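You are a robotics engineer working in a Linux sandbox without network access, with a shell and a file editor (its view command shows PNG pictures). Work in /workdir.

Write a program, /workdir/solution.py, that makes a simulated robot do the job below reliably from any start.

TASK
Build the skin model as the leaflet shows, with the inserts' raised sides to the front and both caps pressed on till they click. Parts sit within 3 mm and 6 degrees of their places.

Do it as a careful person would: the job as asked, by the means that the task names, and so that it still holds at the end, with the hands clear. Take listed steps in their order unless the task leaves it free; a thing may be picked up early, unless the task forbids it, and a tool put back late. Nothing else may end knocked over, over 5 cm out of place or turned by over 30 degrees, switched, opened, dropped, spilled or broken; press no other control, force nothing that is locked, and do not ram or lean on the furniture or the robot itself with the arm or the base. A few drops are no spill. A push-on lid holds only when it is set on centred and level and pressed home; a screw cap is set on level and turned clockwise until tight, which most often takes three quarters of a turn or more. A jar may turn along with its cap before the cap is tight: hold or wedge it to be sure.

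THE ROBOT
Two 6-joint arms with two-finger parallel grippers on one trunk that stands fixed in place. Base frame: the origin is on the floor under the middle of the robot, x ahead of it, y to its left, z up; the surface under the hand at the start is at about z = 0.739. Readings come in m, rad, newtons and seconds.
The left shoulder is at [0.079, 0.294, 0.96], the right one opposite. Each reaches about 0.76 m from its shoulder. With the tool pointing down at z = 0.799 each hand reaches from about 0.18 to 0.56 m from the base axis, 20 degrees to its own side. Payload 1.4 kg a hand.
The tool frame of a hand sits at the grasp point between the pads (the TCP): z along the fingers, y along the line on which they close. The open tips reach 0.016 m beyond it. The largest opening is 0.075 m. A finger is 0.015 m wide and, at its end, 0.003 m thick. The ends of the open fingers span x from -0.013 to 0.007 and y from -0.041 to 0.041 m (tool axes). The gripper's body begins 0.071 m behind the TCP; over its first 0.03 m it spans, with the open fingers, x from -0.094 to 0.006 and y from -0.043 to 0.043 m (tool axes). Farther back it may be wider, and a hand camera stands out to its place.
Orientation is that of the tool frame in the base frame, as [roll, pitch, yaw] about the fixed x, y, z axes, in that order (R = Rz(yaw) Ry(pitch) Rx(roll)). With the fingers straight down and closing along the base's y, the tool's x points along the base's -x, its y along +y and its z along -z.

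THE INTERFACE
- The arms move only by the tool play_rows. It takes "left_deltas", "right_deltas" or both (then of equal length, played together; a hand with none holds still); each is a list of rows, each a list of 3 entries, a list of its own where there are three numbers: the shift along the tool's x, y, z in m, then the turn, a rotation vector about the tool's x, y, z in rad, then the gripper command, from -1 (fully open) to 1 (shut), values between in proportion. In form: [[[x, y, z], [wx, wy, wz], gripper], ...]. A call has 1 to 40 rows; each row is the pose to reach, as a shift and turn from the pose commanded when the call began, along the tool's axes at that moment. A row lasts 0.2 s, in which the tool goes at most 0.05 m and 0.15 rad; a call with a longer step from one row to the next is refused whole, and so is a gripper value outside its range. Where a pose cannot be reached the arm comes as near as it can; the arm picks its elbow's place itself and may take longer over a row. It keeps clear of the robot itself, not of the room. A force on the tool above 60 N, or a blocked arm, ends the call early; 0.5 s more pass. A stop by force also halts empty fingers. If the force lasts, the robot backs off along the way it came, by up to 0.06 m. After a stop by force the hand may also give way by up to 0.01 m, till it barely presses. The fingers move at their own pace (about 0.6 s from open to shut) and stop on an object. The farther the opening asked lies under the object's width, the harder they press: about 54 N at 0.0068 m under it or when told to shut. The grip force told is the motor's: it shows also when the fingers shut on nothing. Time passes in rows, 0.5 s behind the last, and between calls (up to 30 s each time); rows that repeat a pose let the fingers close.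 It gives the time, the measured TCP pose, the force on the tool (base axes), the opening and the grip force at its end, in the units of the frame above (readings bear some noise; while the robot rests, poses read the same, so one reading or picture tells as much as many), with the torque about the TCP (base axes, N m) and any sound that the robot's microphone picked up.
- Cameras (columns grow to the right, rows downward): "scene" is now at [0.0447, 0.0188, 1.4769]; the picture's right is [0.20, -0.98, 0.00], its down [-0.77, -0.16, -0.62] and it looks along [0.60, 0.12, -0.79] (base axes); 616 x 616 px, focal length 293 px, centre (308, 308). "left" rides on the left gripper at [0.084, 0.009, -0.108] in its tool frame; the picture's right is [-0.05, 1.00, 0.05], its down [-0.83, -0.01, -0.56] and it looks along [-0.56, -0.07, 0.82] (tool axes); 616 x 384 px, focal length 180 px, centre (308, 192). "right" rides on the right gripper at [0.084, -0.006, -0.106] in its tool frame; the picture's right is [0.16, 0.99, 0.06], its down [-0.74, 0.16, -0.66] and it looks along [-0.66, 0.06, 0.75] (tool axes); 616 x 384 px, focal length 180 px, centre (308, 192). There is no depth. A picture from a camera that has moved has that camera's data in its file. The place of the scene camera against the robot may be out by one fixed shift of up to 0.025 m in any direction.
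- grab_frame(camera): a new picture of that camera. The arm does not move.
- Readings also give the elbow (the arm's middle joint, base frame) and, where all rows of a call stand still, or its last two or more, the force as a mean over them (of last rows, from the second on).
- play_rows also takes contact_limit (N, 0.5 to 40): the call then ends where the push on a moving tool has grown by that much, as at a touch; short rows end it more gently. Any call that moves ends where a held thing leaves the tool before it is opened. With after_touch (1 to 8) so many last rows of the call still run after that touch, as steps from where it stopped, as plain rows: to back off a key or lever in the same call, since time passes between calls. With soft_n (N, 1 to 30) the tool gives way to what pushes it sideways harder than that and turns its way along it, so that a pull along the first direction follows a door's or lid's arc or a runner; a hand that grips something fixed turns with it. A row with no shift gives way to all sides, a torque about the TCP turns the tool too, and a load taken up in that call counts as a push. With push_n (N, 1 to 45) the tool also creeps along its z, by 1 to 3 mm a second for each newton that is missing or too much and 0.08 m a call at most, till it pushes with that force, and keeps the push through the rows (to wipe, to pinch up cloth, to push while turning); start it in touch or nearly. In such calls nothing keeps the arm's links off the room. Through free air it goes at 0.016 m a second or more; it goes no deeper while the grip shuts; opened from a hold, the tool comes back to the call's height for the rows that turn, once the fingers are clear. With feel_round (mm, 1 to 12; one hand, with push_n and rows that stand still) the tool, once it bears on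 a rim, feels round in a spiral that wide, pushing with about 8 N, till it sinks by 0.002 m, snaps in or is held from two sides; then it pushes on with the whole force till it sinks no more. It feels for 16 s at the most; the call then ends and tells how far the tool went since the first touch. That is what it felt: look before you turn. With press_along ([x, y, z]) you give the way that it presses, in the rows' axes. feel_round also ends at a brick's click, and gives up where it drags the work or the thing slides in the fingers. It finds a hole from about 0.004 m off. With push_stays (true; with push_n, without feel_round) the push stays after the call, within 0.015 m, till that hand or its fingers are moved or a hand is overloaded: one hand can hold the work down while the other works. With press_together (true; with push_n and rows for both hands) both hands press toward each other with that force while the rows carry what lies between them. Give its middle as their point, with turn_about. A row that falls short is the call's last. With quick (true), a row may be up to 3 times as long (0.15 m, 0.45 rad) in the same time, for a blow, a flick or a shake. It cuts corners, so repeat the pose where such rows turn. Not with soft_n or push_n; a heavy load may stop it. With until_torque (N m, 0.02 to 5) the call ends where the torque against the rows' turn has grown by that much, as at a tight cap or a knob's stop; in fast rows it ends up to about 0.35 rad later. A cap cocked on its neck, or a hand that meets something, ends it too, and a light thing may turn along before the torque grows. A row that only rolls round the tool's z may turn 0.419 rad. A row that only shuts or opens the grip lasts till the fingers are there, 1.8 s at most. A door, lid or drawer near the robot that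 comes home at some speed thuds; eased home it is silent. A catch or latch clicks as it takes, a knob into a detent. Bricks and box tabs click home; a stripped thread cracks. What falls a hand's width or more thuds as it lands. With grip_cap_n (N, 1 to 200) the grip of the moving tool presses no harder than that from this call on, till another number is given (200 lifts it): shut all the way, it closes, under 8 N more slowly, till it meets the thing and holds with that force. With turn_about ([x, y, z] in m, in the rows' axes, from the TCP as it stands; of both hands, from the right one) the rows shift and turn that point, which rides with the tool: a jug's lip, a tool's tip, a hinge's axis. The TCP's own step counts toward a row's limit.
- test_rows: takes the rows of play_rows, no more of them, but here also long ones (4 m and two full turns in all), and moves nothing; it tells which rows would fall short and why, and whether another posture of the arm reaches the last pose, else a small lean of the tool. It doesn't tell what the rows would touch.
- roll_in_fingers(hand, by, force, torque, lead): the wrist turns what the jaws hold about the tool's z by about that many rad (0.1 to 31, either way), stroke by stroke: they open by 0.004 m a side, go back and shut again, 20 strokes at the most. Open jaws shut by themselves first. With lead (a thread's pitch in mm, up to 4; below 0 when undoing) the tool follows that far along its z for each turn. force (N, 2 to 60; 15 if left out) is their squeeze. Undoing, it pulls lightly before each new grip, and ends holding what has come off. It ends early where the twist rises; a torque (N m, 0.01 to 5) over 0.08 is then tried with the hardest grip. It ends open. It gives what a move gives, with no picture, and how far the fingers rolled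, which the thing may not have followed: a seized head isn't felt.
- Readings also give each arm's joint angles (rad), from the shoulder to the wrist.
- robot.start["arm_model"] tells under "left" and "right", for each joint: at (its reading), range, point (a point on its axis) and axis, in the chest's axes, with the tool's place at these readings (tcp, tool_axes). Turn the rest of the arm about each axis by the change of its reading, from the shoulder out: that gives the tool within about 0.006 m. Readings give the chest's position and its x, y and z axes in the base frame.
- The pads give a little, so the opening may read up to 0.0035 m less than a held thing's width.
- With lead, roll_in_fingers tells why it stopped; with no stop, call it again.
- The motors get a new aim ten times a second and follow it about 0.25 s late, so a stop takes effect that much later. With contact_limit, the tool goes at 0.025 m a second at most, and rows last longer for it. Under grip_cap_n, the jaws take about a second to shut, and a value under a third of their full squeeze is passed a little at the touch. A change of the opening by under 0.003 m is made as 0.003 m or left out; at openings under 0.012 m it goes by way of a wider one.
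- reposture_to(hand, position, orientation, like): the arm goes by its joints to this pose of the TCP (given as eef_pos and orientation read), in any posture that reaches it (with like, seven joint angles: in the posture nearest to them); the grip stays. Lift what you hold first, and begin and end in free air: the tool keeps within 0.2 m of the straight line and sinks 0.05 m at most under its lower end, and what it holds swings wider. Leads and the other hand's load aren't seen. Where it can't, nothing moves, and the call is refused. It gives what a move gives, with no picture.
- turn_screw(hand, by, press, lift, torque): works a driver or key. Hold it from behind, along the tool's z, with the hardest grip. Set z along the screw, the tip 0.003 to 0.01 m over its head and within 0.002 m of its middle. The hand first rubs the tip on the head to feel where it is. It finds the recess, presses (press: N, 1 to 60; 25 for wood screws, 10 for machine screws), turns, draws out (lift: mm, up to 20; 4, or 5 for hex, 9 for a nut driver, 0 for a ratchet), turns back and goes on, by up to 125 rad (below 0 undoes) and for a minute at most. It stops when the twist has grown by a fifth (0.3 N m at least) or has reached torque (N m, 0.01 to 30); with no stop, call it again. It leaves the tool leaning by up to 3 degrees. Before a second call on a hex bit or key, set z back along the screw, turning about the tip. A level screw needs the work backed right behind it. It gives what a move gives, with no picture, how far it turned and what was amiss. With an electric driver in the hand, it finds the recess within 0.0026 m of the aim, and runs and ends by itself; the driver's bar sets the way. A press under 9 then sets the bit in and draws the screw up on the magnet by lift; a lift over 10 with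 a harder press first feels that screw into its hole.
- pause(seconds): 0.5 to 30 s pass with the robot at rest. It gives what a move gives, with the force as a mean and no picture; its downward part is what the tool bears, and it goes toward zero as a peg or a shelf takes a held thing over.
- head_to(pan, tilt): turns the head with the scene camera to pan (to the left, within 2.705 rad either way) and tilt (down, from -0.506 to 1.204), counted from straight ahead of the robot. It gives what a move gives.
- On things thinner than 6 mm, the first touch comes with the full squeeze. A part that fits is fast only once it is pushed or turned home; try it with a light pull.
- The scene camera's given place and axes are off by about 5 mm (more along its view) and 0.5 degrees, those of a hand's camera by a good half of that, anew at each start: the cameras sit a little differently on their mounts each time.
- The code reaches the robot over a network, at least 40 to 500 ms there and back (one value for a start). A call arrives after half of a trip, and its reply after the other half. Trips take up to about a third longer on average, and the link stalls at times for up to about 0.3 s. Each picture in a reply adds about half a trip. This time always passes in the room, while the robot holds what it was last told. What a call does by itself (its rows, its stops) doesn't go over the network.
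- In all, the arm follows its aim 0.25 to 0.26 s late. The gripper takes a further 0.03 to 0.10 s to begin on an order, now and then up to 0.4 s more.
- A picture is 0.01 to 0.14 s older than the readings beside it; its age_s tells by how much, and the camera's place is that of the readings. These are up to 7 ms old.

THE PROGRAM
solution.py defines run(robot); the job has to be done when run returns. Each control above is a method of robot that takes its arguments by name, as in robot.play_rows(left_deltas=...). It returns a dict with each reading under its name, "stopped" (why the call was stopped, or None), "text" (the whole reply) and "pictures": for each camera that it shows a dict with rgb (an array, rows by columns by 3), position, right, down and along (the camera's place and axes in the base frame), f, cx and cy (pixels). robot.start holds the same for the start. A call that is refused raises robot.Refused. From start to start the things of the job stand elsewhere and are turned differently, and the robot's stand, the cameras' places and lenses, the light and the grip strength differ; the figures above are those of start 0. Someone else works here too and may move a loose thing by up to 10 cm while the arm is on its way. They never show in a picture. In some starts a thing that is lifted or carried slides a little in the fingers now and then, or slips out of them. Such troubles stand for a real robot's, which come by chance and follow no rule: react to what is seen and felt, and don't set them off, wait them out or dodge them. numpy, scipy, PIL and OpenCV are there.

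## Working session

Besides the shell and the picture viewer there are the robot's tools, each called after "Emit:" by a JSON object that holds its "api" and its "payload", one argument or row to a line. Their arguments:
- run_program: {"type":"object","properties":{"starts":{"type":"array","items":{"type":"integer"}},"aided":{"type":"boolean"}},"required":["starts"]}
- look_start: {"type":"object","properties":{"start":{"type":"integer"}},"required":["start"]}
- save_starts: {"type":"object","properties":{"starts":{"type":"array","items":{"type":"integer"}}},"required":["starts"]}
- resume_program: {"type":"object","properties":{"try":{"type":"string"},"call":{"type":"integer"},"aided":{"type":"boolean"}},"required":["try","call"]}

Start 0 reads:
time_s: 0.0
left_eef_pos: [0.3426, 0.1981, 0.9626]
left_orientation: [3.142, 0.005, -3.141]
left_wrist_force: [0.1, 1.0, 0.3]
left_ft_torque: [-0.01, 0.03, 0.0]
left_gripper_width: 0.0751
left_grasp_force: 0.1
left_joint angles: [0.302, 0.264, 0.0, 1.593, 1.278, 1.573, 0.304]
left_elbow: [0.145, 0.2733, 1.215]
right_eef_pos: [0.2716, -0.4539, 0.9968]
right_orientation: [-3.13, -0.003, 3.14]
right_wrist_force: [1.3, 0.3, -0.6]
right_ft_torque: [-0.01, 0.02, 0.02]
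right_gripper_width: 0.0751
right_grasp_force: 0.1
right_joint angles: [-0.536, 0.098, 0.0, 1.656, 1.384, 1.583, -0.534]
right_elbow: [0.099, -0.3231, 1.2229]
chest position: [0.0, -0.0, 0.9599]
chest axes: [[1.0, -0.0005, 0.0], [0.0005, 1.0, 0.0], [0.0, 0.0, 1.0]]
head pan, tilt: [0.204, 0.908]
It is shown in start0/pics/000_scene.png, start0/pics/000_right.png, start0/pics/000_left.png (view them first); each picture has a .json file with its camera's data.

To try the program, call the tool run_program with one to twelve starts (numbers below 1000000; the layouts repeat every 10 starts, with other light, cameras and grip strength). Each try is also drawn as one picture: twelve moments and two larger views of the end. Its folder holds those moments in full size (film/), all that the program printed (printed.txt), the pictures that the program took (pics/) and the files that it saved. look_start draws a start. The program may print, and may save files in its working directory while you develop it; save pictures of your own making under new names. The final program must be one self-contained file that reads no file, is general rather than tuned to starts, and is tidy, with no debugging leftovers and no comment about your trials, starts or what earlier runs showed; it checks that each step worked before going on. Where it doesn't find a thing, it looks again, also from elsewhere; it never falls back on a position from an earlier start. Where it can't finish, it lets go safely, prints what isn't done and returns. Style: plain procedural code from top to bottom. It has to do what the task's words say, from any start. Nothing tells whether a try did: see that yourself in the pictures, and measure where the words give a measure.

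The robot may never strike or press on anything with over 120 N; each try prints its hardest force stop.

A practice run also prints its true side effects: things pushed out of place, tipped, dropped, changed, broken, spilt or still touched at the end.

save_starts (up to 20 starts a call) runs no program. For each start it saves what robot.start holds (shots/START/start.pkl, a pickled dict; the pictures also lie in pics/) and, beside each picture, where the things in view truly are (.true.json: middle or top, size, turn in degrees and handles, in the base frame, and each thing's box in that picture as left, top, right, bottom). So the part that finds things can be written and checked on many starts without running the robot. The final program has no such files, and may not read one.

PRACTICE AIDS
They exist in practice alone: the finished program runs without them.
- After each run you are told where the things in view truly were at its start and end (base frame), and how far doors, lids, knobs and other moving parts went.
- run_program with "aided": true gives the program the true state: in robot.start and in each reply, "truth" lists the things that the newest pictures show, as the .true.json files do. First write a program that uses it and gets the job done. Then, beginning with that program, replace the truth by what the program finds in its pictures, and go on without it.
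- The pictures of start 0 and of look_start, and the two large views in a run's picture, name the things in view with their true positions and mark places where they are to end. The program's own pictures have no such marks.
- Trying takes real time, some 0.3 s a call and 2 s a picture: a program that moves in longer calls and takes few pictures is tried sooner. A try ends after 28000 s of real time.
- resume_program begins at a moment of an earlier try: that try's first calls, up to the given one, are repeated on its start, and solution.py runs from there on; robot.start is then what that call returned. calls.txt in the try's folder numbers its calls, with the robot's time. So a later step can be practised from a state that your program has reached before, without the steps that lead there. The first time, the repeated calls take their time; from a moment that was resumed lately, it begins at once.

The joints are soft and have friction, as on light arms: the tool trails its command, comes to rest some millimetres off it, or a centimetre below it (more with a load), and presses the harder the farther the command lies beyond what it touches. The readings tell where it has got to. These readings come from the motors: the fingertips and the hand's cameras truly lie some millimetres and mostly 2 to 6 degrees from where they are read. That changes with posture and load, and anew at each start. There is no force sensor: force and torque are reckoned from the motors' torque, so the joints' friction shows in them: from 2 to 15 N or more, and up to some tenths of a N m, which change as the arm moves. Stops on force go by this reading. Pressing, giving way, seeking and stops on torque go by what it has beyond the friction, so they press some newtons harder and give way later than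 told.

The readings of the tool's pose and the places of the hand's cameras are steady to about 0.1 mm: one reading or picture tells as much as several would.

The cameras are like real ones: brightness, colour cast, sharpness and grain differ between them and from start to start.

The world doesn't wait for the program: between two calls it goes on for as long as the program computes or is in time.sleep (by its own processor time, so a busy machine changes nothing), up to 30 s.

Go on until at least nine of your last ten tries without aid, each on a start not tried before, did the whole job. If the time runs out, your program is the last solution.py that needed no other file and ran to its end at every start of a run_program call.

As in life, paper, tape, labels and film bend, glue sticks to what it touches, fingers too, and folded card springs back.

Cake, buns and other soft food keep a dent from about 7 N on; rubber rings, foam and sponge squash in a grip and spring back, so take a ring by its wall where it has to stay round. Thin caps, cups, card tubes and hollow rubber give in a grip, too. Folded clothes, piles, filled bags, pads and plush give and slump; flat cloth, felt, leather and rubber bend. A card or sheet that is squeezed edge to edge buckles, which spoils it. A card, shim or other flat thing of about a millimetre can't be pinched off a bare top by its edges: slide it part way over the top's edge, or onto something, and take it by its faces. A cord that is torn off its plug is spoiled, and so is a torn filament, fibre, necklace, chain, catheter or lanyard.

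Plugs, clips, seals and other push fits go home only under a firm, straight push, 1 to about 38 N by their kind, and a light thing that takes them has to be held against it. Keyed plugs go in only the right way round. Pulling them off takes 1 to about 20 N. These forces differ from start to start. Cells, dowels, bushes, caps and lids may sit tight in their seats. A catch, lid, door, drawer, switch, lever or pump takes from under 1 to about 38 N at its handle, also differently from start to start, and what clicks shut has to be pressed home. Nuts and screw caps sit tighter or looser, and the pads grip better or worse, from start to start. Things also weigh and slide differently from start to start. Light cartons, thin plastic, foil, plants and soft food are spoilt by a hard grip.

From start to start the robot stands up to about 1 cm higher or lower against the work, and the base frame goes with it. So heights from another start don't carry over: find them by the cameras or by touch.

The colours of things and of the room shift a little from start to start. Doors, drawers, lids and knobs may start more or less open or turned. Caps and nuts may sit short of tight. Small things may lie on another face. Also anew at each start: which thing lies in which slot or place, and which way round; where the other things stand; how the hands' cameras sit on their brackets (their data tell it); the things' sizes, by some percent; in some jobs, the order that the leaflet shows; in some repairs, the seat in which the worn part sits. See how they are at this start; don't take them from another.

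```bash
cd /workdir; ls -laR . | head -60; cat start0/pics/*.json; nproc; python3 -c "import cv2, scipy, numpy; print(cv2.__version__, scipy.__version__, numpy.__version__)"
```

```text
.:
total 16
drwxr-xr-x  4 agent agent 4096 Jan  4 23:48 .
drwxr-xr-x 22 root  root  4096 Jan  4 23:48 ..
drwxr-xr-x  2 agent agent 4096 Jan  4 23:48 pics
drwxr-xr-x  3 agent agent 4096 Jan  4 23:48 start0

./pics:
total 8
drwxr-xr-x 2 agent agent 4096 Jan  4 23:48 .
drwxr-xr-x 4 agent agent 4096 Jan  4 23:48 ..

./start0:
total 12
drwxr-xr-x 3 agent agent 4096 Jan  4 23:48 .
drwxr-xr-x 4 agent agent 4096 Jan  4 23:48 ..
drwxr-xr-x 2 agent agent 4096 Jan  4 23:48 pics

./start0/pics:
total 1328
drwxr-xr-x 2 agent agent   4096 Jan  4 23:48 .
drwxr-xr-x 3 agent agent   4096 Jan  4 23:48 ..
-rw-r--r-- 1 agent agent    199 Jan  1  1970 000_left.json
-rw-r--r-- 1 agent agent 338514 Jan  1  1970 000_left.png
-rw-r--r-- 1 agent agent    200 Jan  1  1970 000_right.json
-rw-r--r-- 1 agent agent 403543 Jan  1  1970 000_right.png
-rw-r--r-- 1 agent agent    197 Jan  1  1970 000_scene.json
-rw-r--r-- 1 agent agent 591177 Jan  1  1970 000_scene.png
{"position": [0.2574, 0.206, 1.0688], "right": [0.0491, 0.9974, -0.0523], "down": [0.8227, -0.0107, 0.5683], "along": [0.5663, -0.0709, -0.8211], "f": 179.9, "cx": 308.0, "cy": 192.0, "age_s": 0.026}{"position": [0.1886, -0.4601, 1.1045], "right": [-0.1583, 0.9845, -0.0748], "down": [0.7396, 0.1685, 0.6517], "along": [0.6542, 0.0478, -0.7548], "f": 179.8, "cx": 308.0, "cy": 192.0, "age_s": 0.024}{"position": [0.0447, 0.0188, 1.4769], "right": [0.203, -0.9792, 0.0], "down": [-0.7719, -0.1601, -0.6153], "along": [0.6025, 0.1249, -0.7883], "f": 292.7, "cx": 308.0, "cy": 308.0, "age_s": 0.032}2
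4.12.0 1.16.1 2.3.5
```

View /workdir/start0/pics/000_scene.png

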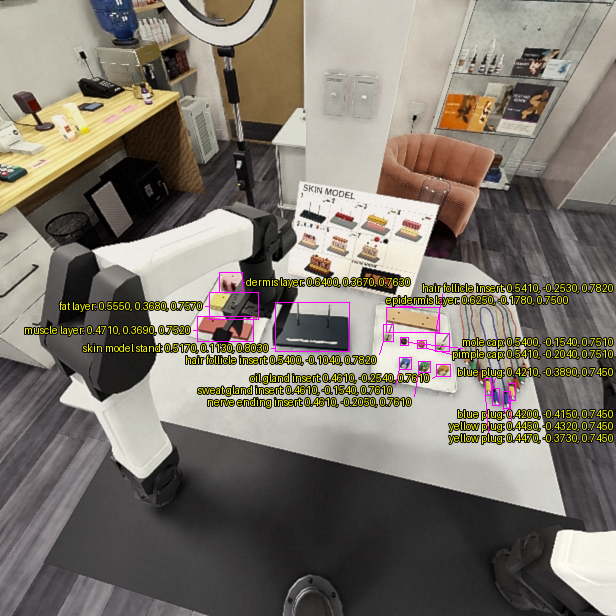

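View /workdir/start0/pics/000_right.png

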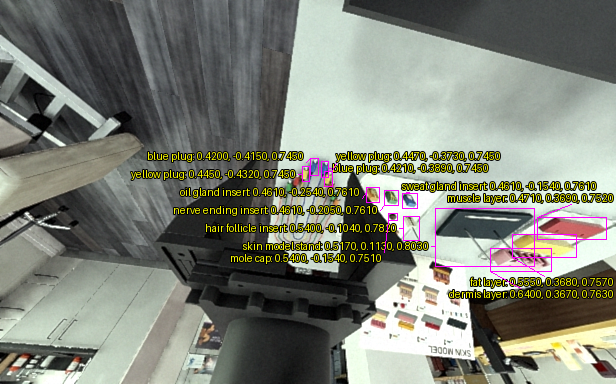

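View /workdir/start0/pics/000_left.png

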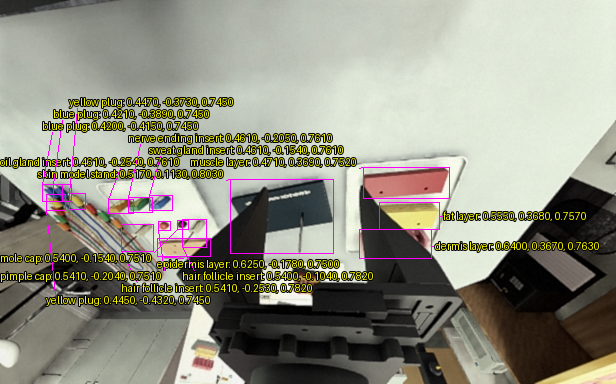

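Emit:
{"api": "save_starts", "payload": {
  "starts": [0,1,2,3,4,5,6,7,8,9,10,11,12,13,14,15,16,17,18,19]
}}

```text
shots/0: start.pkl, pics/000_scene.true.json, pics/000_right.true.json, pics/000_left.true.json
shots/1: start.pkl, pics/000_scene.true.json, pics/000_right.true.json, pics/000_left.true.json
shots/2: start.pkl, pics/000_scene.true.json, pics/000_right.true.json, pics/000_left.true.json
shots/3: start.pkl, pics/000_scene.true.json, pics/000_right.true.json, pics/000_left.true.json
shots/4: start.pkl, pics/000_scene.true.json, pics/000_right.true.json, pics/000_left.true.json
shots/5: start.pkl, pics/000_scene.true.json, pics/000_right.true.json, pics/000_left.true.json
shots/6: start.pkl, pics/000_scene.true.json, pics/000_right.true.json, pics/000_left.true.json
shots/7: start.pkl, pics/000_scene.true.json, pics/000_right.true.json, pics/000_left.true.json
shots/8: start.pkl, pics/000_scene.true.json, pics/000_right.true.json, pics/000_left.true.json
shots/9: start.pkl, pics/000_scene.true.json, pics/000_right.true.json, pics/000_left.true.json
shots/10: start.pkl, pics/000_scene.true.json, pics/000_right.true.json, pics/000_left.true.json
shots/11: start.pkl, pics/000_scene.true.json, pics/000_right.true.json, pics/000_left.true.json
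shots/12: start.pkl, pics/000_scene.true.json, pics/000_right.true.json, pics/000_left.true.json
shots/13: start.pkl, pics/000_scene.true.json, pics/000_right.true.json, pics/000_left.true.json
shots/14: start.pkl, pics/000_scene.true.json, pics/000_right.true.json, pics/000_left.true.json
shots/15: start.pkl, pics/000_scene.true.json, pics/000_right.true.json, pics/000_left.true.json
shots/16: start.pkl, pics/000_scene.true.json, pics/000_right.true.json, pics/000_left.true.json
shots/17: start.pkl, pics/000_scene.true.json, pics/000_right.true.json, pics/000_left.true.json
shots/18: start.pkl, pics/000_scene.true.json, pics/000_right.true.json, pics/000_left.true.json
shots/19: start.pkl, pics/000_scene.true.json, pics/000_right.true.json, pics/000_left.true.json
```

Emit:
{"api": "look_start", "payload": {
  "start": 1
}}

```text
time_s: 0.0
left_eef_pos: [0.3191, 0.1027, 0.9705]
left_orientation: [3.14, 0.005, -3.14]
left_wrist_force: [0.4, 0.0, -0.3]
left_ft_torque: [0.03, 0.02, -0.01]
left_gripper_width: 0.0751
left_grasp_force: 0.1
left_joint angles: [0.579, 0.342, 0.0, 1.461, 1.335, 1.576, 0.581]
left_elbow: [0.1509, 0.2408, 1.2092]
right_eef_pos: [0.2459, -0.4822, 0.9947]
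right_orientation: [-3.131, 0.0, 3.138]
right_wrist_force: [-0.2, -0.7, 0.5]
right_ft_torque: [0.03, 0.02, -0.04]
right_gripper_width: 0.0751
right_grasp_force: 0.0
right_joint angles: [-0.665, 0.075, 0.0, 1.688, 1.37, 1.58, -0.661]
right_elbow: [0.091, -0.3251, 1.2231]
chest position: [0.0001, -0.0002, 0.9602]
chest axes: [[1.0, 0.0, 0.0], [0.0, 1.0, 0.0], [0.0, 0.0, 1.0]]
head pan, tilt: [0.084, 0.864]
pictures: runs/002_start1/pics/000_scene.png, runs/002_start1/pics/000_right.png, runs/002_start1/pics/000_left.png
```

```bash
cd /workdir; cat shots/0/pics/000_scene.true.json | python3 -m json.tool --compact | head -c 7000; echo; python3 -c "
import pickle
d=pickle.load(open('shots/0/start.pkl','rb'))
for k,v in d.items():
    if k!='pictures': print(k, v)
print({k:{kk:(vv if kk!='rgb' else vv.shape) for kk,vv in v.items()} for k,v in d['pictures'].items()})
"
```

```text
{"time_s":0.0,"things":[{"name":"skin model stand","centre":[0.517,0.113,0.803],"size":[0.213,0.116,0.128],"yaw":-83.0,"tilt":0,"foot_top_z":[0.739,0.867],"box":[275,302,349,351]},{"name":"muscle layer","centre":[0.471,0.369,0.752],"size":[0.155,0.05,0.017],"yaw":-90.0,"tilt":0,"foot_top_z":[0.743,0.76],"box":[197,316,253,341]},{"name":"fat layer","centre":[0.555,0.368,0.757],"size":[0.155,0.05,0.029],"yaw":-92.0,"tilt":0,"foot_top_z":[0.743,0.772],"box":[209,292,258,319]},{"name":"dermis layer","centre":[0.64,0.367,0.763],"size":[0.155,0.05,0.041],"yaw":-90.0,"tilt":0,"foot_top_z":[0.743,0.783],"box":[219,272,242,292]},{"name":"epidermis layer","centre":[0.625,-0.178,0.75],"size":[0.155,0.05,0.014],"yaw":-91.0,"tilt":0,"foot_top_z":[0.743,0.756],"box":[386,307,439,332]},{"name":"hair follicle insert","centre":[0.54,-0.104,0.782],"size":[0.021,0.013,0.079],"yaw":-86.0,"tilt":0,"foot_top_z":[0.743,0.822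],"box":[383,324,393,341]},{"name":"oil gland insert","centre":[0.461,-0.254,0.761],"size":[0.021,0.013,0.036],"yaw":-93.0,"tilt":0,"foot_top_z":[0.743,0.779],"box":[436,364,450,376]},{"name":"sweat gland insert","centre":[0.461,-0.154,0.761],"size":[0.021,0.013,0.036],"yaw":-93.0,"tilt":0,"foot_top_z":[0.743,0.779],"box":[399,357,411,369]},{"name":"hair follicle insert","centre":[0.541,-0.253,0.782],"size":[0.021,0.013,0.079],"yaw":-91.0,"tilt":0,"foot_top_z":[0.743,0.822],"box":[435,333,449,351]},{"name":"nerve ending insert","centre":[0.461,-0.205,0.761],"size":[0.021,0.013,0.036],"yaw":-92.0,"tilt":0,"foot_top_z":[0.743,0.779],"box":[418,361,430,372]},{"name":"mole cap","centre":[0.54,-0.154,0.751],"size":[0.021,0.021,0.015],"yaw":-90.0,"tilt":0,"foot_top_z":[0.743,0.758],"box":[400,337,408,345]},{"name":"pimple cap","centre":[0.541,-0.204,0.751],"size":[0.021,0.021,0.015],"yaw":-90.0,"tilt":0,"foot_top_z":[0.743,0.758],"box":[417,340,426,348]},{"name":"blue plug","centre":[0.42,-0.415,0.745],"size":[0.013,0.013,0.045],"yaw":82.0,"tilt":90,"foot_top_z":[0.739,0.752],"box":[503,391,510,408]},{"name":"blue plug","centre":[0.421,-0.389,0.745],"size":[0.013,0.013,0.045],"yaw":83.0,"tilt":90,"foot_top_z":[0.739,0.752],"box":[492,388,499,405]},{"name":"yellow plug","centre":[0.445,-0.432,0.745],"size":[0.013,0.013,0.045],"yaw":-71.0,"tilt":90,"foot_top_z":[0.739,0.752],"box":[508,383,515,400]},{"name":"yellow plug","centre":[0.447,-0.373,0.745],"size":[0.013,0.013,0.045],"yaw":84.0,"tilt":90,"foot_top_z":[0.739,0.752],"box":[485,378,491,395]}]}

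stopped None
text time_s: 0.0
left_eef_pos: [0.3426, 0.1981, 0.9626]
left_orientation: [3.142, 0.005, -3.141]
left_wrist_force: [0.1, 1.0, 0.3]
left_ft_torque: [-0.01, 0.03, 0.0]
left_gripper_width: 0.0751
left_grasp_force: 0.1
left_joint angles: [0.302, 0.264, 0.0, 1.593, 1.278, 1.573, 0.304]
left_elbow: [0.145, 0.2733, 1.215]
right_eef_pos: [0.2716, -0.4539, 0.9968]
right_orientation: [-3.13, -0.003, 3.14]
right_wrist_force: [1.3, 0.3, -0.6]
right_ft_torque: [-0.01, 0.02, 0.02]
right_gripper_width: 0.0751
right_grasp_force: 0.1
right_joint angles: [-0.536, 0.098, 0.0, 1.656, 1.384, 1.583, -0.534]
right_elbow: [0.099, -0.3231, 1.2229]
chest position: [0.0, -0.0, 0.9599]
chest axes: [[1.0, -0.0005, 0.0], [0.0005, 1.0, 0.0], [0.0, 0.0, 1.0]]
head pan, tilt: [0.204, 0.908]
time_s 0.0
left_eef_pos [0.3426, 0.1981, 0.9626]
left_orientation [3.142, 0.005, -3.141]
left_wrist_force [0.1, 1.0, 0.3]
left_ft_torque [-0.01, 0.03, 0.0]
left_gripper_width 0.0751
left_grasp_force 0.1
left_joint angles [0.302, 0.264, 0.0, 1.593, 1.278, 1.573, 0.304]
left_elbow [0.145, 0.2733, 1.215]
right_eef_pos [0.2716, -0.4539, 0.9968]
right_orientation [-3.13, -0.003, 3.14]
right_wrist_force [1.3, 0.3, -0.6]
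right_ft_torque [-0.01, 0.02, 0.02]
right_gripper_width 0.0751
right_grasp_force 0.1
right_joint angles [-0.536, 0.098, 0.0, 1.656, 1.384, 1.583, -0.534]
right_elbow [0.099, -0.3231, 1.2229]
chest position [0.0, -0.0, 0.9599]
chest axes [[1.0, -0.0005, 0.0], [0.0005, 1.0, 0.0], [0.0, 0.0, 1.0]]
head pan, tilt [0.204, 0.908]
arm_model {'left': {'at': [0.30264, 0.2632, 0.0, 1.59418, 1.27828, 1.57184, 0.30299], 'range': [[-2.58309, 3.01942], [-1.53589, 2.05949], [0.0, 0.0], [0.03491, 3.05433], [-1.53589, 1.53589], [0.03491, 3.10669], [-2.05949, 2.05949]], 'point': [[0.06, 0.3, -0.0409], [0.0791, 0.294, 0.0], [0.0791, 0.294, 0.0], [0.1447, 0.2735, 0.2549], [0.3852, 0.1984, 0.2432], [0.4233, 0.1866, 0.1694], [0.3858, 0.1983, 0.1339]], 'axis': [[0.0, 0.0, -1.0], [0.2981, 0.9545, 0.0], [0.0, 0.0, 0.0], [0.2981, 0.9545, 0.0], [0.2981, 0.9545, 0.0], [0.9545, -0.2981, 0.0059], [-0.0059, 0.0008, 1.0]], 'slides': [False, False, False, False, False, False, False], 'tcp': [0.3426, 0.1982, 0.0026], 'tool_axes': [[-1.0, -0.0004, -0.0059], [-0.0004, 1.0, -0.0008], [0.0059, -0.0008, -1.0]]}, 'right': {'at': [-0.53529, 0.09774, 0.0, 1.65684, 1.38335, 1.58301, -0.53337], 'range': [[-2.58309, 3.01942], [-1.53589, 2.05949], [0.0, 0.0], [0.03491, 3.05433], [-1.53589, 1.53589], [0.03491, 3.10669], [-2.05949, 2.05949]], 'point': [[0.06, -0.3, -0.0409], [0.0772, -0.3102, 0.0], [0.0772, -0.3102, 0.0], [0.0994, -0.3233, 0.2627], [0.316, -0.4518, 0.2769], [0.3502, -0.4721, 0.2031], [0.3161, -0.4524, 0.1677]], 'axis': [[0.0, 0.0, 1.0], [0.5101, 0.8601, 0.0], [0.0, 0.0, 0.0], [0.5101, 0.8601, 0.0], [0.5101, 0.8601, 0.0], [-0.8601, 0.5101, -0.0035], [-0.0031, -0.0122, -0.9999]], 'slides': [False, False, False, False, False, False, False], 'tcp': [0.2717, -0.4539, 0.0368], 'tool_axes': [[-1.0, 0.002, 0.0031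], [0.002, 0.9999, -0.0123], [-0.0031, -0.0122, -0.9999]]}}
{'scene': {'position': array([0.0447, 0.0188, 1.4769]), 'right': array([ 0.203 , -0.9792,  0.    ]), 'down': array([-0.7719, -0.1601, -0.6153]), 'along': array([ 0.6025,  0.1249, -0.7883]), 'f': 292.7, 'cx': 308.0, 'cy': 308.0, 'age_s': 0.032, 'rgb': (616, 616, 3)}, 'right': {'position': array([ 0.1886, -0.4601,  1.1045]), 'right': array([-0.1583,  0.9845, -0.0748]), 'down': array([0.7396, 0.1685, 0.6517]), 'along': array([ 0.6542,  0.0478, -0.7548]), 'f': 179.8, 'cx': 308.0, 'cy': 192.0, 'age_s': 0.024, 'rgb': (384, 616, 3)}, 'left': {'position': array([0.2574, 0.206 , 1.0688]), 'right': array([ 0.0491,  0.9974, -0.0523]), 'down': array([ 0.8227, -0.0107,  0.5683]), 'along': array([ 0.5663, -0.0709, -0.8211]), 'f': 179.9, 'cx': 308.0, 'cy': 192.0, 'age_s': 0.026, 'rgb': (384, 616, 3)}}
```

View /workdir/runs/002_start1/pics/000_scene.png

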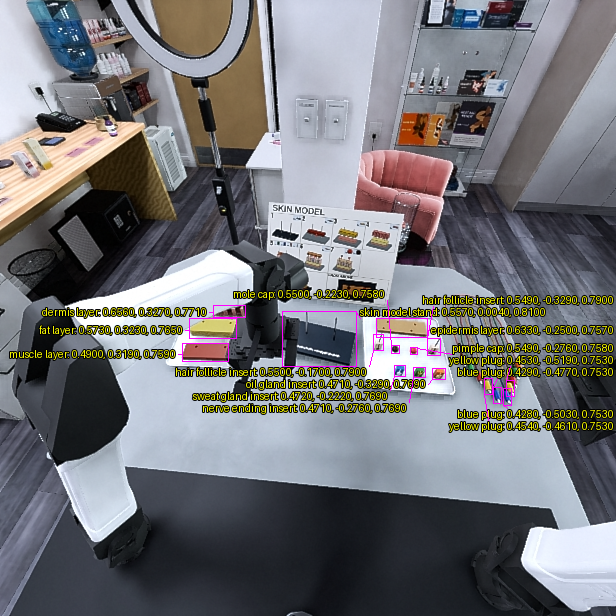

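```bash
cd /workdir; mkdir -p tmp; python3 -c "
import json,glob
for s in range(20):
    seen={}
    for c in ['scene','left','right']:
        for t in json.load(open(f'shots/{s}/pics/000_{c}.true.json'))['things']:
            seen[(t['name'],tuple(t['centre']))]=t
    print('start',s)
    for k,t in sorted(seen.items()):
        if 'plug' in k[0]: continue
        print('  ',t['name'],t['centre'],t['size'],t['yaw'],t['tilt'],t['foot_top_z'], {k:v for k,v in t.items() if k not in ('name','centre','size','yaw','tilt','foot_top_z','box')} or '')
"
python3 -c "
from PIL import Image
im=Image.open('shots/0/pics/000_scene.png')
im.crop((180,170,480,410)).resize((1500,1200),Image.LANCZOS).save('tmp/a.png')
"
```

```text
start 0
   dermis layer [0.64, 0.367, 0.763] [0.155, 0.05, 0.041] -90.0 0 [0.743, 0.783] 
   epidermis layer [0.625, -0.178, 0.75] [0.155, 0.05, 0.014] -91.0 0 [0.743, 0.756] 
   fat layer [0.555, 0.368, 0.757] [0.155, 0.05, 0.029] -92.0 0 [0.743, 0.772] 
   hair follicle insert [0.54, -0.104, 0.782] [0.021, 0.013, 0.079] -86.0 0 [0.743, 0.822] 
   hair follicle insert [0.541, -0.253, 0.782] [0.021, 0.013, 0.079] -91.0 0 [0.743, 0.822] 
   mole cap [0.54, -0.154, 0.751] [0.021, 0.021, 0.015] -90.0 0 [0.743, 0.758] 
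   muscle layer [0.471, 0.369, 0.752] [0.155, 0.05, 0.017] -90.0 0 [0.743, 0.76] 
   nerve ending insert [0.461, -0.205, 0.761] [0.021, 0.013, 0.036] -92.0 0 [0.743, 0.779] 
   oil gland insert [0.461, -0.254, 0.761] [0.021, 0.013, 0.036] -93.0 0 [0.743, 0.779] 
   pimple cap [0.541, -0.204, 0.751] [0.021, 0.021, 0.015] -90.0 0 [0.743, 0.758] 
   skin model stand [0.517, 0.113, 0.803] [0.213, 0.116, 0.128] -83.0 0 [0.739, 0.867] 
   sweat gland insert [0.461, -0.154, 0.761] [0.021, 0.013, 0.036] -93.0 0 [0.743, 0.779] 
start 1
   dermis layer [0.656, 0.327, 0.771] [0.151, 0.049, 0.04] -87.0 0 [0.751, 0.791] 
   epidermis layer [0.633, -0.25, 0.757] [0.151, 0.049, 0.013] -92.0 0 [0.751, 0.764] 
   fat layer [0.573, 0.323, 0.765] [0.151, 0.049, 0.028] -88.0 0 [0.751, 0.779] 
   hair follicle insert [0.549, -0.329, 0.79] [0.021, 0.012, 0.078] -91.0 0 [0.751, 0.828] 
   hair follicle insert [0.55, -0.17, 0.79] [0.021, 0.012, 0.078] -87.0 0 [0.751, 0.828] 
   mole cap [0.55, -0.223, 0.758] [0.021, 0.021, 0.015] -90.0 0 [0.751, 0.766] 
   muscle layer [0.49, 0.319, 0.759] [0.151, 0.049, 0.017] -86.0 0 [0.751, 0.768] 
   nerve ending insert [0.471, -0.276, 0.769] [0.021, 0.012, 0.035] -92.0 0 [0.751, 0.786] 
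   oil gland insert [0.471, -0.329, 0.769] [0.021, 0.012, 0.035] -94.0 0 [0.751, 0.786] 
   pimple cap [0.549, -0.276, 0.758] [0.021, 0.021, 0.015] -90.0 0 [0.751, 0.766] 
   skin model stand [0.557, 0.004, 0.81] [0.208, 0.114, 0.125] -101.0 0 [0.747, 0.872] 
   sweat gland insert [0.472, -0.222, 0.769] [0.021, 0.012, 0.035] -93.0 0 [0.751, 0.786] 
start 2
   dermis layer [0.631, 0.371, 0.759] [0.152, 0.049, 0.04] -83.0 0 [0.739, 0.779] 
   epidermis layer [0.592, -0.225, 0.746] [0.152, 0.049, 0.013] -97.0 0 [0.739, 0.752] 
   fat layer [0.548, 0.361, 0.753] [0.152, 0.049, 0.028] -84.0 0 [0.739, 0.768] 
   hair follicle insert [0.501, -0.291, 0.778] [0.021, 0.012, 0.078] -97.0 0 [0.739, 0.817] 
   hair follicle insert [0.516, -0.142, 0.778] [0.021, 0.012, 0.078] -92.0 0 [0.739, 0.817] 
   mole cap [0.511, -0.191, 0.747] [0.021, 0.021, 0.015] -96.0 0 [0.739, 0.754] 
   muscle layer [0.465, 0.352, 0.748] [0.152, 0.049, 0.017] -82.0 0 [0.739, 0.756] 
   nerve ending insert [0.428, -0.233, 0.757] [0.021, 0.012, 0.036] -98.0 0 [0.739, 0.775] 
   oil gland insert [0.423, -0.283, 0.757] [0.021, 0.012, 0.036] -99.0 0 [0.739, 0.775] 
   pimple cap [0.506, -0.241, 0.747] [0.021, 0.021, 0.015] -96.0 0 [0.739, 0.754] 
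   skin model stand [0.472, 0.072, 0.798] [0.208, 0.114, 0.125] -103.0 0 [0.735, 0.861] 
   sweat gland insert [0.433, -0.183, 0.757] [0.021, 0.012, 0.036] -99.0 0 [0.739, 0.775] 
start 3
   dermis layer [0.663, 0.34, 0.765] [0.157, 0.051, 0.041] -81.0 0 [0.744, 0.785] 
   epidermis layer [0.617, -0.264, 0.751] [0.157, 0.051, 0.014] -94.0 0 [0.744, 0.758] 
   fat layer [0.582, 0.328, 0.759] [0.157, 0.051, 0.029] -83.0 0 [0.744, 0.773] 
   hair follicle insert [0.532, -0.336, 0.784] [0.022, 0.013, 0.08] -93.0 0 [0.744, 0.825] 
   hair follicle insert [0.537, -0.187, 0.784] [0.022, 0.013, 0.08] -89.0 0 [0.744, 0.825] 
   mole cap [0.536, -0.236, 0.752] [0.022, 0.022, 0.016] -92.0 0 [0.744, 0.76] 
   muscle layer [0.5, 0.316, 0.753] [0.157, 0.051, 0.018] -81.0 0 [0.744, 0.762] 
   nerve ending insert [0.456, -0.284, 0.762] [0.022, 0.013, 0.037] -94.0 0 [0.744, 0.781] 
   oil gland insert [0.455, -0.334, 0.762] [0.022, 0.013, 0.037] -95.0 0 [0.744, 0.781] 
   pimple cap [0.534, -0.287, 0.752] [0.022, 0.022, 0.016] -92.0 0 [0.744, 0.76] 
   skin model stand [0.486, 0.006, 0.805] [0.216, 0.118, 0.13] -101.0 0 [0.74, 0.87] 
   sweat gland insert [0.458, -0.233, 0.762] [0.022, 0.013, 0.037] -95.0 0 [0.744, 0.781] 
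start 4
   dermis layer [0.554, 0.408, 0.771] [0.156, 0.051, 0.041] -93.0 0 [0.75, 0.791] 
   epidermis layer [0.604, -0.149, 0.757] [0.156, 0.051, 0.014] -78.0 0 [0.75, 0.764] 
   fat layer [0.471, 0.414, 0.765] [0.156, 0.051, 0.029] -95.0 0 [0.75, 0.779] 
   hair follicle insert [0.506, -0.093, 0.79] [0.021, 0.013, 0.08] -73.0 0 [0.75, 0.83] 
   hair follicle insert [0.541, -0.242, 0.79] [0.021, 0.013, 0.08] -78.0 0 [0.75, 0.83] 
   mole cap [0.517, -0.143, 0.758] [0.021, 0.021, 0.016] -77.0 0 [0.75, 0.766] 
   muscle layer [0.388, 0.42, 0.759] [0.156, 0.051, 0.018] -93.0 0 [0.75, 0.768] 
   nerve ending insert [0.453, -0.211, 0.769] [0.021, 0.013, 0.036] -79.0 0 [0.75, 0.787] 
   oil gland insert [0.465, -0.26, 0.769] [0.021, 0.013, 0.036] -80.0 0 [0.75, 0.787] 
   pimple cap [0.529, -0.193, 0.758] [0.021, 0.021, 0.016] -77.0 0 [0.75, 0.766] 
   skin model stand [0.414, 0.107, 0.811] [0.214, 0.117, 0.129] -65.0 0 [0.747, 0.875] 
   sweat gland insert [0.441, -0.161, 0.769] [0.021, 0.013, 0.036] -80.0 0 [0.75, 0.787] 
start 5
   dermis layer [0.651, 0.358, 0.773] [0.157, 0.051, 0.041] -100.0 0 [0.752, 0.794] 
   epidermis layer [0.581, -0.212, 0.759] [0.157, 0.051, 0.014] -100.0 0 [0.752, 0.766] 
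   fat layer [0.572, 0.372, 0.767] [0.157, 0.051, 0.029] -101.0 0 [0.752, 0.782] 
   hair follicle insert [0.49, -0.278, 0.793] [0.022, 0.013, 0.08] -100.0 0 [0.752, 0.833] 
   hair follicle insert [0.514, -0.122, 0.793] [0.022, 0.013, 0.08] -95.0 0 [0.752, 0.833] 
   mole cap [0.506, -0.174, 0.76] [0.022, 0.022, 0.016] -99.0 0 [0.752, 0.768] 
   muscle layer [0.494, 0.387, 0.761] [0.157, 0.051, 0.018] -99.0 0 [0.752, 0.77] 
   nerve ending insert [0.423, -0.215, 0.771] [0.022, 0.013, 0.037] -101.0 0 [0.752, 0.789] 
   oil gland insert [0.415, -0.266, 0.771] [0.022, 0.013, 0.037] -102.0 0 [0.752, 0.789] 
   pimple cap [0.498, -0.226, 0.76] [0.022, 0.022, 0.016] -99.0 0 [0.752, 0.768] 
   skin model stand [0.482, 0.072, 0.813] [0.216, 0.118, 0.13] -114.0 0 [0.748, 0.878] 
   sweat gland insert [0.432, -0.162, 0.771] [0.022, 0.013, 0.037] -102.0 0 [0.752, 0.789] 
start 6
   dermis layer [0.587, 0.436, 0.765] [0.148, 0.048, 0.039] -80.0 0 [0.745, 0.784] 
   epidermis layer [0.619, -0.151, 0.752] [0.148, 0.048, 0.013] -88.0 0 [0.745, 0.758] 
   fat layer [0.506, 0.423, 0.759] [0.148, 0.048, 0.028] -82.0 0 [0.745, 0.773] 
   hair follicle insert [0.531, -0.077, 0.783] [0.02, 0.012, 0.076] -83.0 0 [0.745, 0.821] 
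   hair follicle insert [0.542, -0.235, 0.783] [0.02, 0.012, 0.076] -87.0 0 [0.745, 0.821] 
   mole cap [0.535, -0.129, 0.753] [0.02, 0.02, 0.015] -86.0 0 [0.745, 0.76] 
   muscle layer [0.424, 0.409, 0.754] [0.148, 0.048, 0.017] -80.0 0 [0.745, 0.762] 
   nerve ending insert [0.461, -0.188, 0.763] [0.02, 0.012, 0.035] -88.0 0 [0.745, 0.78] 
   oil gland insert [0.464, -0.24, 0.763] [0.02, 0.012, 0.035] -90.0 0 [0.745, 0.78] 
   pimple cap [0.538, -0.183, 0.753] [0.02, 0.02, 0.015] -86.0 0 [0.745, 0.76] 
   skin model stand [0.468, 0.135, 0.803] [0.204, 0.111, 0.123] -82.0 0 [0.742, 0.864] 
   sweat gland insert [0.458, -0.134, 0.763] [0.02, 0.012, 0.035] -89.0 0 [0.745, 0.78] 
start 7
   dermis layer [0.599, 0.388, 0.759] [0.155, 0.05, 0.041] -93.0 0 [0.738, 0.779] 
   epidermis layer [0.577, -0.178, 0.745] [0.155, 0.05, 0.014] -93.0 0 [0.738, 0.752] 
   fat layer [0.518, 0.393, 0.753] [0.155, 0.05, 0.029] -95.0 0 [0.738, 0.767] 
   hair follicle insert [0.494, -0.251, 0.778] [0.021, 0.013, 0.079] -93.0 0 [0.738, 0.818] 
   hair follicle insert [0.498, -0.1, 0.778] [0.021, 0.013, 0.079] -88.0 0 [0.738, 0.818] 
   mole cap [0.497, -0.15, 0.746] [0.021, 0.021, 0.015] -92.0 0 [0.738, 0.754] 
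   muscle layer [0.437, 0.399, 0.747] [0.155, 0.05, 0.017] -93.0 0 [0.738, 0.756] 
   nerve ending insert [0.419, -0.199, 0.757] [0.021, 0.013, 0.036] -94.0 0 [0.738, 0.775] 
   oil gland insert [0.417, -0.249, 0.757] [0.021, 0.013, 0.036] -95.0 0 [0.738, 0.775] 
   pimple cap [0.495, -0.201, 0.746] [0.021, 0.021, 0.015] -92.0 0 [0.738, 0.754] 
   skin model stand [0.478, 0.12, 0.799] [0.213, 0.116, 0.128] -117.0 0 [0.735, 0.863] 
   sweat gland insert [0.42, -0.148, 0.757] [0.021, 0.013, 0.036] -95.0 0 [0.738, 0.775] 
start 8
   dermis layer [0.675, 0.301, 0.76] [0.149, 0.048, 0.039] -93.0 0 [0.741, 0.78] 
   epidermis layer [0.666, -0.272, 0.747] [0.149, 0.048, 0.013] -94.0 0 [0.741, 0.754] 
   fat layer [0.593, 0.306, 0.755] [0.149, 0.048, 0.028] -95.0 0 [0.741, 0.769] 
   hair follicle insert [0.581, -0.342, 0.779] [0.021, 0.012, 0.076] -94.0 0 [0.741, 0.817] 
   hair follicle insert [0.588, -0.193, 0.779] [0.021, 0.012, 0.076] -89.0 0 [0.741, 0.817] 
   mole cap [0.586, -0.243, 0.748] [0.021, 0.021, 0.015] -93.0 0 [0.741, 0.756] 
   muscle layer [0.512, 0.312, 0.749] [0.149, 0.048, 0.017] -93.0 0 [0.741, 0.757] 
   nerve ending insert [0.506, -0.289, 0.758] [0.021, 0.012, 0.035] -95.0 0 [0.741, 0.776] 
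   oil gland insert [0.504, -0.338, 0.758] [0.021, 0.012, 0.035] -96.0 0 [0.741, 0.776] 
   pimple cap [0.583, -0.293, 0.748] [0.021, 0.021, 0.015] -93.0 0 [0.741, 0.756] 
   skin model stand [0.514, 0.04, 0.799] [0.205, 0.112, 0.124] -88.0 0 [0.737, 0.86] 
   sweat gland insert [0.509, -0.239, 0.758] [0.021, 0.012, 0.035] -96.0 0 [0.741, 0.776] 
start 9
   dermis layer [0.647, 0.35, 0.755] [0.149, 0.048, 0.039] -85.0 0 [0.735, 0.774] 
   epidermis layer [0.642, -0.181, 0.742] [0.149, 0.048, 0.013] -85.0 0 [0.735, 0.748] 
   fat layer [0.565, 0.343, 0.749] [0.149, 0.048, 0.028] -86.0 0 [0.735, 0.763] 
   hair follicle insert [0.552, -0.113, 0.773] [0.02, 0.012, 0.076] -80.0 0 [0.735, 0.811] 
   hair follicle insert [0.569, -0.266, 0.773] [0.02, 0.012, 0.076] -85.0 0 [0.735, 0.811] 
   mole cap [0.558, -0.164, 0.742] [0.02, 0.02, 0.015] -84.0 0 [0.735, 0.75] 
   muscle layer [0.483, 0.336, 0.743] [0.149, 0.048, 0.017] -84.0 0 [0.735, 0.752] 
   nerve ending insert [0.487, -0.224, 0.752] [0.02, 0.012, 0.035] -86.0 0 [0.735, 0.77] 
   oil gland insert [0.492, -0.275, 0.752] [0.02, 0.012, 0.035] -87.0 0 [0.735, 0.77] 
   pimple cap [0.563, -0.216, 0.742] [0.02, 0.02, 0.015] -84.0 0 [0.735, 0.75] 
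   skin model stand [0.479, 0.059, 0.793] [0.205, 0.112, 0.123] -62.0 0 [0.731, 0.854] 
   sweat gland insert [0.481, -0.173, 0.752] [0.02, 0.012, 0.035] -87.0 0 [0.735, 0.77] 
start 10
   dermis layer [0.64, 0.367, 0.763] [0.155, 0.05, 0.041] -90.0 0 [0.743, 0.783] 
   epidermis layer [0.625, -0.178, 0.75] [0.155, 0.05, 0.014] -91.0 0 [0.743, 0.756] 
   fat layer [0.555, 0.368, 0.757] [0.155, 0.05, 0.029] -92.0 0 [0.743, 0.772] 
   hair follicle insert [0.54, -0.104, 0.782] [0.021, 0.013, 0.079] -86.0 0 [0.743, 0.822] 
   hair follicle insert [0.541, -0.253, 0.782] [0.021, 0.013, 0.079] -91.0 0 [0.743, 0.822] 
   mole cap [0.54, -0.154, 0.751] [0.021, 0.021, 0.015] -90.0 0 [0.743, 0.758] 
   muscle layer [0.471, 0.369, 0.752] [0.155, 0.05, 0.017] -90.0 0 [0.743, 0.76] 
   nerve ending insert [0.461, -0.205, 0.761] [0.021, 0.013, 0.036] -92.0 0 [0.743, 0.779] 
   oil gland insert [0.461, -0.254, 0.761] [0.021, 0.013, 0.036] -93.0 0 [0.743, 0.779] 
   pimple cap [0.541, -0.204, 0.751] [0.021, 0.021, 0.015] -90.0 0 [0.743, 0.758] 
   skin model stand [0.517, 0.113, 0.803] [0.213, 0.116, 0.128] -83.0 0 [0.739, 0.867] 
   sweat gland insert [0.461, -0.154, 0.761] [0.021, 0.013, 0.036] -93.0 0 [0.743, 0.779] 
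start 11
   dermis layer [0.656, 0.327, 0.771] [0.151, 0.049, 0.04] -87.0 0 [0.751, 0.791] 
   epidermis layer [0.633, -0.25, 0.757] [0.151, 0.049, 0.013] -92.0 0 [0.751, 0.764] 
   fat layer [0.573, 0.323, 0.765] [0.151, 0.049, 0.028] -88.0 0 [0.751, 0.779] 
   hair follicle insert [0.549, -0.329, 0.79] [0.021, 0.012, 0.078] -91.0 0 [0.751, 0.828] 
   hair follicle insert [0.55, -0.17, 0.79] [0.021, 0.012, 0.078] -87.0 0 [0.751, 0.828] 
   insert tray [0.55, -0.25, 0.753] [0.239, 0.264, 0.012] -90.0 0 [0.747, 0.759] 
   mole cap [0.55, -0.223, 0.758] [0.021, 0.021, 0.015] -90.0 0 [0.751, 0.766] 
   muscle layer [0.49, 0.319, 0.759] [0.151, 0.049, 0.017] -86.0 0 [0.751, 0.768] 
   nerve ending insert [0.471, -0.276, 0.769] [0.021, 0.012, 0.035] -92.0 0 [0.751, 0.786] 
   oil gland insert [0.471, -0.329, 0.769] [0.021, 0.012, 0.035] -94.0 0 [0.751, 0.786] 
   pimple cap [0.549, -0.276, 0.758] [0.021, 0.021, 0.015] -90.0 0 [0.751, 0.766] 
   skin model stand [0.557, 0.004, 0.81] [0.208, 0.114, 0.125] -101.0 0 [0.747, 0.872] 
   sweat gland insert [0.472, -0.222, 0.769] [0.021, 0.012, 0.035] -93.0 0 [0.751, 0.786] 
start 12
   dermis layer [0.631, 0.371, 0.759] [0.152, 0.049, 0.04] -83.0 0 [0.739, 0.779] 
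   epidermis layer [0.592, -0.225, 0.746] [0.152, 0.049, 0.013] -97.0 0 [0.739, 0.752] 
   fat layer [0.548, 0.361, 0.753] [0.152, 0.049, 0.028] -84.0 0 [0.739, 0.768] 
   hair follicle insert [0.501, -0.291, 0.778] [0.021, 0.012, 0.078] -97.0 0 [0.739, 0.817] 
   hair follicle insert [0.516, -0.142, 0.778] [0.021, 0.012, 0.078] -92.0 0 [0.739, 0.817] 
   mole cap [0.511, -0.191, 0.747] [0.021, 0.021, 0.015] -96.0 0 [0.739, 0.754] 
   muscle layer [0.465, 0.352, 0.748] [0.152, 0.049, 0.017] -82.0 0 [0.739, 0.756] 
   nerve ending insert [0.428, -0.233, 0.757] [0.021, 0.012, 0.036] -98.0 0 [0.739, 0.775] 
   oil gland insert [0.423, -0.283, 0.757] [0.021, 0.012, 0.036] -99.0 0 [0.739, 0.775] 
   pimple cap [0.506, -0.241, 0.747] [0.021, 0.021, 0.015] -96.0 0 [0.739, 0.754] 
   skin model stand [0.472, 0.072, 0.798] [0.208, 0.114, 0.125] -103.0 0 [0.735, 0.861] 
   sweat gland insert [0.433, -0.183, 0.757] [0.021, 0.012, 0.036] -99.0 0 [0.739, 0.775] 
start 13
   dermis layer [0.663, 0.34, 0.765] [0.157, 0.051, 0.041] -81.0 0 [0.744, 0.785] 
   epidermis layer [0.617, -0.264, 0.751] [0.157, 0.051, 0.014] -94.0 0 [0.744, 0.758] 
   fat layer [0.582, 0.328, 0.759] [0.157, 0.051, 0.029] -83.0 0 [0.744, 0.773] 
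   hair follicle insert [0.532, -0.336, 0.784] [0.022, 0.013, 0.08] -93.0 0 [0.744, 0.825] 
   hair follicle insert [0.537, -0.187, 0.784] [0.022, 0.013, 0.08] -89.0 0 [0.744, 0.825] 
   mole cap [0.536, -0.236, 0.752] [0.022, 0.022, 0.016] -92.0 0 [0.744, 0.76] 
   muscle layer [0.5, 0.316, 0.753] [0.157, 0.051, 0.018] -81.0 0 [0.744, 0.762] 
   nerve ending insert [0.456, -0.284, 0.762] [0.022, 0.013, 0.037] -94.0 0 [0.744, 0.781] 
   oil gland insert [0.455, -0.334, 0.762] [0.022, 0.013, 0.037] -95.0 0 [0.744, 0.781] 
   pimple cap [0.534, -0.287, 0.752] [0.022, 0.022, 0.016] -92.0 0 [0.744, 0.76] 
   skin model stand [0.486, 0.006, 0.805] [0.216, 0.118, 0.13] -101.0 0 [0.74, 0.87] 
   sweat gland insert [0.458, -0.233, 0.762] [0.022, 0.013, 0.037] -95.0 0 [0.744, 0.781] 
start 14
   dermis layer [0.554, 0.409, 0.771] [0.156, 0.051, 0.041] -93.0 0 [0.75, 0.791] 
   epidermis layer [0.604, -0.148, 0.757] [0.156, 0.051, 0.014] -78.0 0 [0.75, 0.764] 
   fat layer [0.471, 0.414, 0.765] [0.156, 0.051, 0.029] -95.0 0 [0.75, 0.779] 
   hair follicle insert [0.506, -0.093, 0.79] [0.021, 0.013, 0.08] -73.0 0 [0.75, 0.83] 
   hair follicle insert [0.541, -0.242, 0.79] [0.021, 0.013, 0.08] -78.0 0 [0.75, 0.83] 
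   mole cap [0.517, -0.143, 0.758] [0.021, 0.021, 0.016] -77.0 0 [0.75, 0.766] 
   muscle layer [0.388, 0.42, 0.759] [0.156, 0.051, 0.018] -93.0 0 [0.75, 0.768] 
   nerve ending insert [0.453, -0.211, 0.769] [0.021, 0.013, 0.036] -79.0 0 [0.75, 0.787] 
   oil gland insert [0.465, -0.26, 0.769] [0.021, 0.013, 0.036] -80.0 0 [0.75, 0.787] 
   pimple cap [0.529, -0.193, 0.758] [0.021, 0.021, 0.016] -77.0 0 [0.75, 0.766] 
   skin model stand [0.414, 0.107, 0.811] [0.214, 0.117, 0.129] -65.0 0 [0.747, 0.875] 
   sweat gland insert [0.441, -0.161, 0.769] [0.021, 0.013, 0.036] -80.0 0 [0.75, 0.787] 
start 15
   dermis layer [0.651, 0.358, 0.773] [0.157, 0.051, 0.041] -100.0 0 [0.752, 0.794] 
   epidermis layer [0.581, -0.212, 0.759] [0.157, 0.051, 0.014] -100.0 0 [0.752, 0.766] 
   fat layer [0.572, 0.372, 0.767] [0.157, 0.051, 0.029] -101.0 0 [0.752, 0.782] 
   hair follicle insert [0.49, -0.278, 0.793] [0.022, 0.013, 0.08] -100.0 0 [0.752, 0.833] 
   hair follicle insert [0.514, -0.122, 0.793] [0.022, 0.013, 0.08] -95.0 0 [0.752, 0.833] 
   mole cap [0.506, -0.174, 0.76] [0.022, 0.022, 0.016] -99.0 0 [0.752, 0.768] 
   muscle layer [0.494, 0.387, 0.761] [0.157, 0.051, 0.018] -99.0 0 [0.752, 0.77] 
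   nerve ending insert [0.423, -0.215, 0.771] [0.022, 0.013, 0.037] -101.0 0 [0.752, 0.789] 
   oil gland insert [0.415, -0.266, 0.771] [0.022, 0.013, 0.037] -102.0 0 [0.752, 0.789] 
   pimple cap [0.498, -0.226, 0.76] [0.022, 0.022, 0.016] -99.0 0 [0.752, 0.768] 
   skin model stand [0.482, 0.072, 0.813] [0.216, 0.118, 0.13] -114.0 0 [0.748, 0.878] 
   sweat gland insert [0.432, -0.162, 0.771] [0.022, 0.013, 0.037] -102.0 0 [0.752, 0.789] 
start 16
   dermis layer [0.587, 0.436, 0.765] [0.148, 0.048, 0.039] -80.0 0 [0.745, 0.784] 
   epidermis layer [0.619, -0.151, 0.752] [0.148, 0.048, 0.013] -88.0 0 [0.745, 0.758] 
   fat layer [0.506, 0.422, 0.759] [0.148, 0.048, 0.028] -82.0 0 [0.745, 0.773] 
   hair follicle insert [0.531, -0.077, 0.783] [0.02, 0.012, 0.076] -83.0 0 [0.745, 0.821] 
   hair follicle insert [0.542, -0.235, 0.783] [0.02, 0.012, 0.076] -87.0 0 [0.745, 0.821] 
   mole cap [0.535, -0.129, 0.753] [0.02, 0.02, 0.015] -86.0 0 [0.745, 0.76] 
   muscle layer [0.425, 0.409, 0.754] [0.148, 0.048, 0.017] -80.0 0 [0.745, 0.762] 
   nerve ending insert [0.461, -0.188, 0.763] [0.02, 0.012, 0.035] -88.0 0 [0.745, 0.78] 
   oil gland insert [0.464, -0.24, 0.763] [0.02, 0.012, 0.035] -90.0 0 [0.745, 0.78] 
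   pimple cap [0.538, -0.183, 0.753] [0.02, 0.02, 0.015] -86.0 0 [0.745, 0.76] 
   skin model stand [0.468, 0.135, 0.803] [0.204, 0.111, 0.123] -82.0 0 [0.742, 0.864] 
   sweat gland insert [0.457, -0.134, 0.763] [0.02, 0.012, 0.035] -89.0 0 [0.745, 0.78] 
start 17
   dermis layer [0.599, 0.389, 0.759] [0.155, 0.05, 0.041] -93.0 0 [0.738, 0.779] 
   epidermis layer [0.577, -0.178, 0.745] [0.155, 0.05, 0.014] -93.0 0 [0.738, 0.752] 
   fat layer [0.518, 0.394, 0.753] [0.155, 0.05, 0.029] -95.0 0 [0.738, 0.767] 
   hair follicle insert [0.494, -0.251, 0.778] [0.021, 0.013, 0.079] -93.0 0 [0.738, 0.818] 
   hair follicle insert [0.498, -0.1, 0.778] [0.021, 0.013, 0.079] -88.0 0 [0.738, 0.818] 
   mole cap [0.497, -0.15, 0.746] [0.021, 0.021, 0.015] -92.0 0 [0.738, 0.754] 
   muscle layer [0.437, 0.399, 0.747] [0.155, 0.05, 0.017] -93.0 0 [0.738, 0.756] 
   nerve ending insert [0.419, -0.198, 0.757] [0.021, 0.013, 0.036] -94.0 0 [0.738, 0.775] 
   oil gland insert [0.417, -0.248, 0.757] [0.021, 0.013, 0.036] -95.0 0 [0.738, 0.775] 
   pimple cap [0.495, -0.201, 0.746] [0.021, 0.021, 0.015] -92.0 0 [0.738, 0.754] 
   skin model stand [0.478, 0.121, 0.799] [0.213, 0.116, 0.128] -117.0 0 [0.735, 0.863] 
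   sweat gland insert [0.42, -0.147, 0.757] [0.021, 0.013, 0.036] -95.0 0 [0.738, 0.775] 
start 18
   dermis layer [0.675, 0.301, 0.76] [0.149, 0.048, 0.039] -93.0 0 [0.741, 0.78] 
   epidermis layer [0.666, -0.272, 0.747] [0.149, 0.048, 0.013] -94.0 0 [0.741, 0.754] 
   fat layer [0.593, 0.307, 0.755] [0.149, 0.048, 0.028] -95.0 0 [0.741, 0.769] 
   hair follicle insert [0.581, -0.342, 0.779] [0.021, 0.012, 0.076] -94.0 0 [0.741, 0.817] 
   hair follicle insert [0.588, -0.193, 0.779] [0.021, 0.012, 0.076] -89.0 0 [0.741, 0.817] 
   mole cap [0.586, -0.243, 0.748] [0.021, 0.021, 0.015] -93.0 0 [0.741, 0.756] 
   muscle layer [0.512, 0.312, 0.749] [0.149, 0.048, 0.017] -93.0 0 [0.741, 0.757] 
   nerve ending insert [0.506, -0.289, 0.758] [0.021, 0.012, 0.035] -95.0 0 [0.741, 0.776] 
   oil gland insert [0.504, -0.338, 0.758] [0.021, 0.012, 0.035] -96.0 0 [0.741, 0.776] 
   pimple cap [0.583, -0.293, 0.748] [0.021, 0.021, 0.015] -93.0 0 [0.741, 0.756] 
   skin model stand [0.514, 0.04, 0.799] [0.205, 0.112, 0.124] -88.0 0 [0.737, 0.86] 
   sweat gland insert [0.509, -0.239, 0.758] [0.021, 0.012, 0.035] -96.0 0 [0.741, 0.776] 
start 19
   dermis layer [0.647, 0.35, 0.755] [0.149, 0.048, 0.039] -85.0 0 [0.735, 0.774] 
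   epidermis layer [0.642, -0.18, 0.742] [0.149, 0.048, 0.013] -85.0 0 [0.735, 0.748] 
   fat layer [0.565, 0.343, 0.749] [0.149, 0.048, 0.028] -86.0 0 [0.735, 0.763] 
   hair follicle insert [0.552, -0.113, 0.773] [0.02, 0.012, 0.076] -80.0 0 [0.735, 0.811] 
   hair follicle insert [0.569, -0.266, 0.773] [0.02, 0.012, 0.076] -85.0 0 [0.735, 0.811] 
   mole cap [0.558, -0.164, 0.742] [0.02, 0.02, 0.015] -84.0 0 [0.735, 0.75] 
   muscle layer [0.483, 0.336, 0.743] [0.149, 0.048, 0.017] -84.0 0 [0.735, 0.752] 
   nerve ending insert [0.487, -0.224, 0.752] [0.02, 0.012, 0.035] -86.0 0 [0.735, 0.77] 
   oil gland insert [0.492, -0.275, 0.752] [0.02, 0.012, 0.035] -87.0 0 [0.735, 0.77] 
   pimple cap [0.563, -0.216, 0.742] [0.02, 0.02, 0.015] -84.0 0 [0.735, 0.75] 
   skin model stand [0.479, 0.06, 0.793] [0.205, 0.112, 0.123] -62.0 0 [0.731, 0.854] 
   sweat gland insert [0.481, -0.172, 0.752] [0.02, 0.012, 0.035] -87.0 0 [0.735, 0.77] 
```

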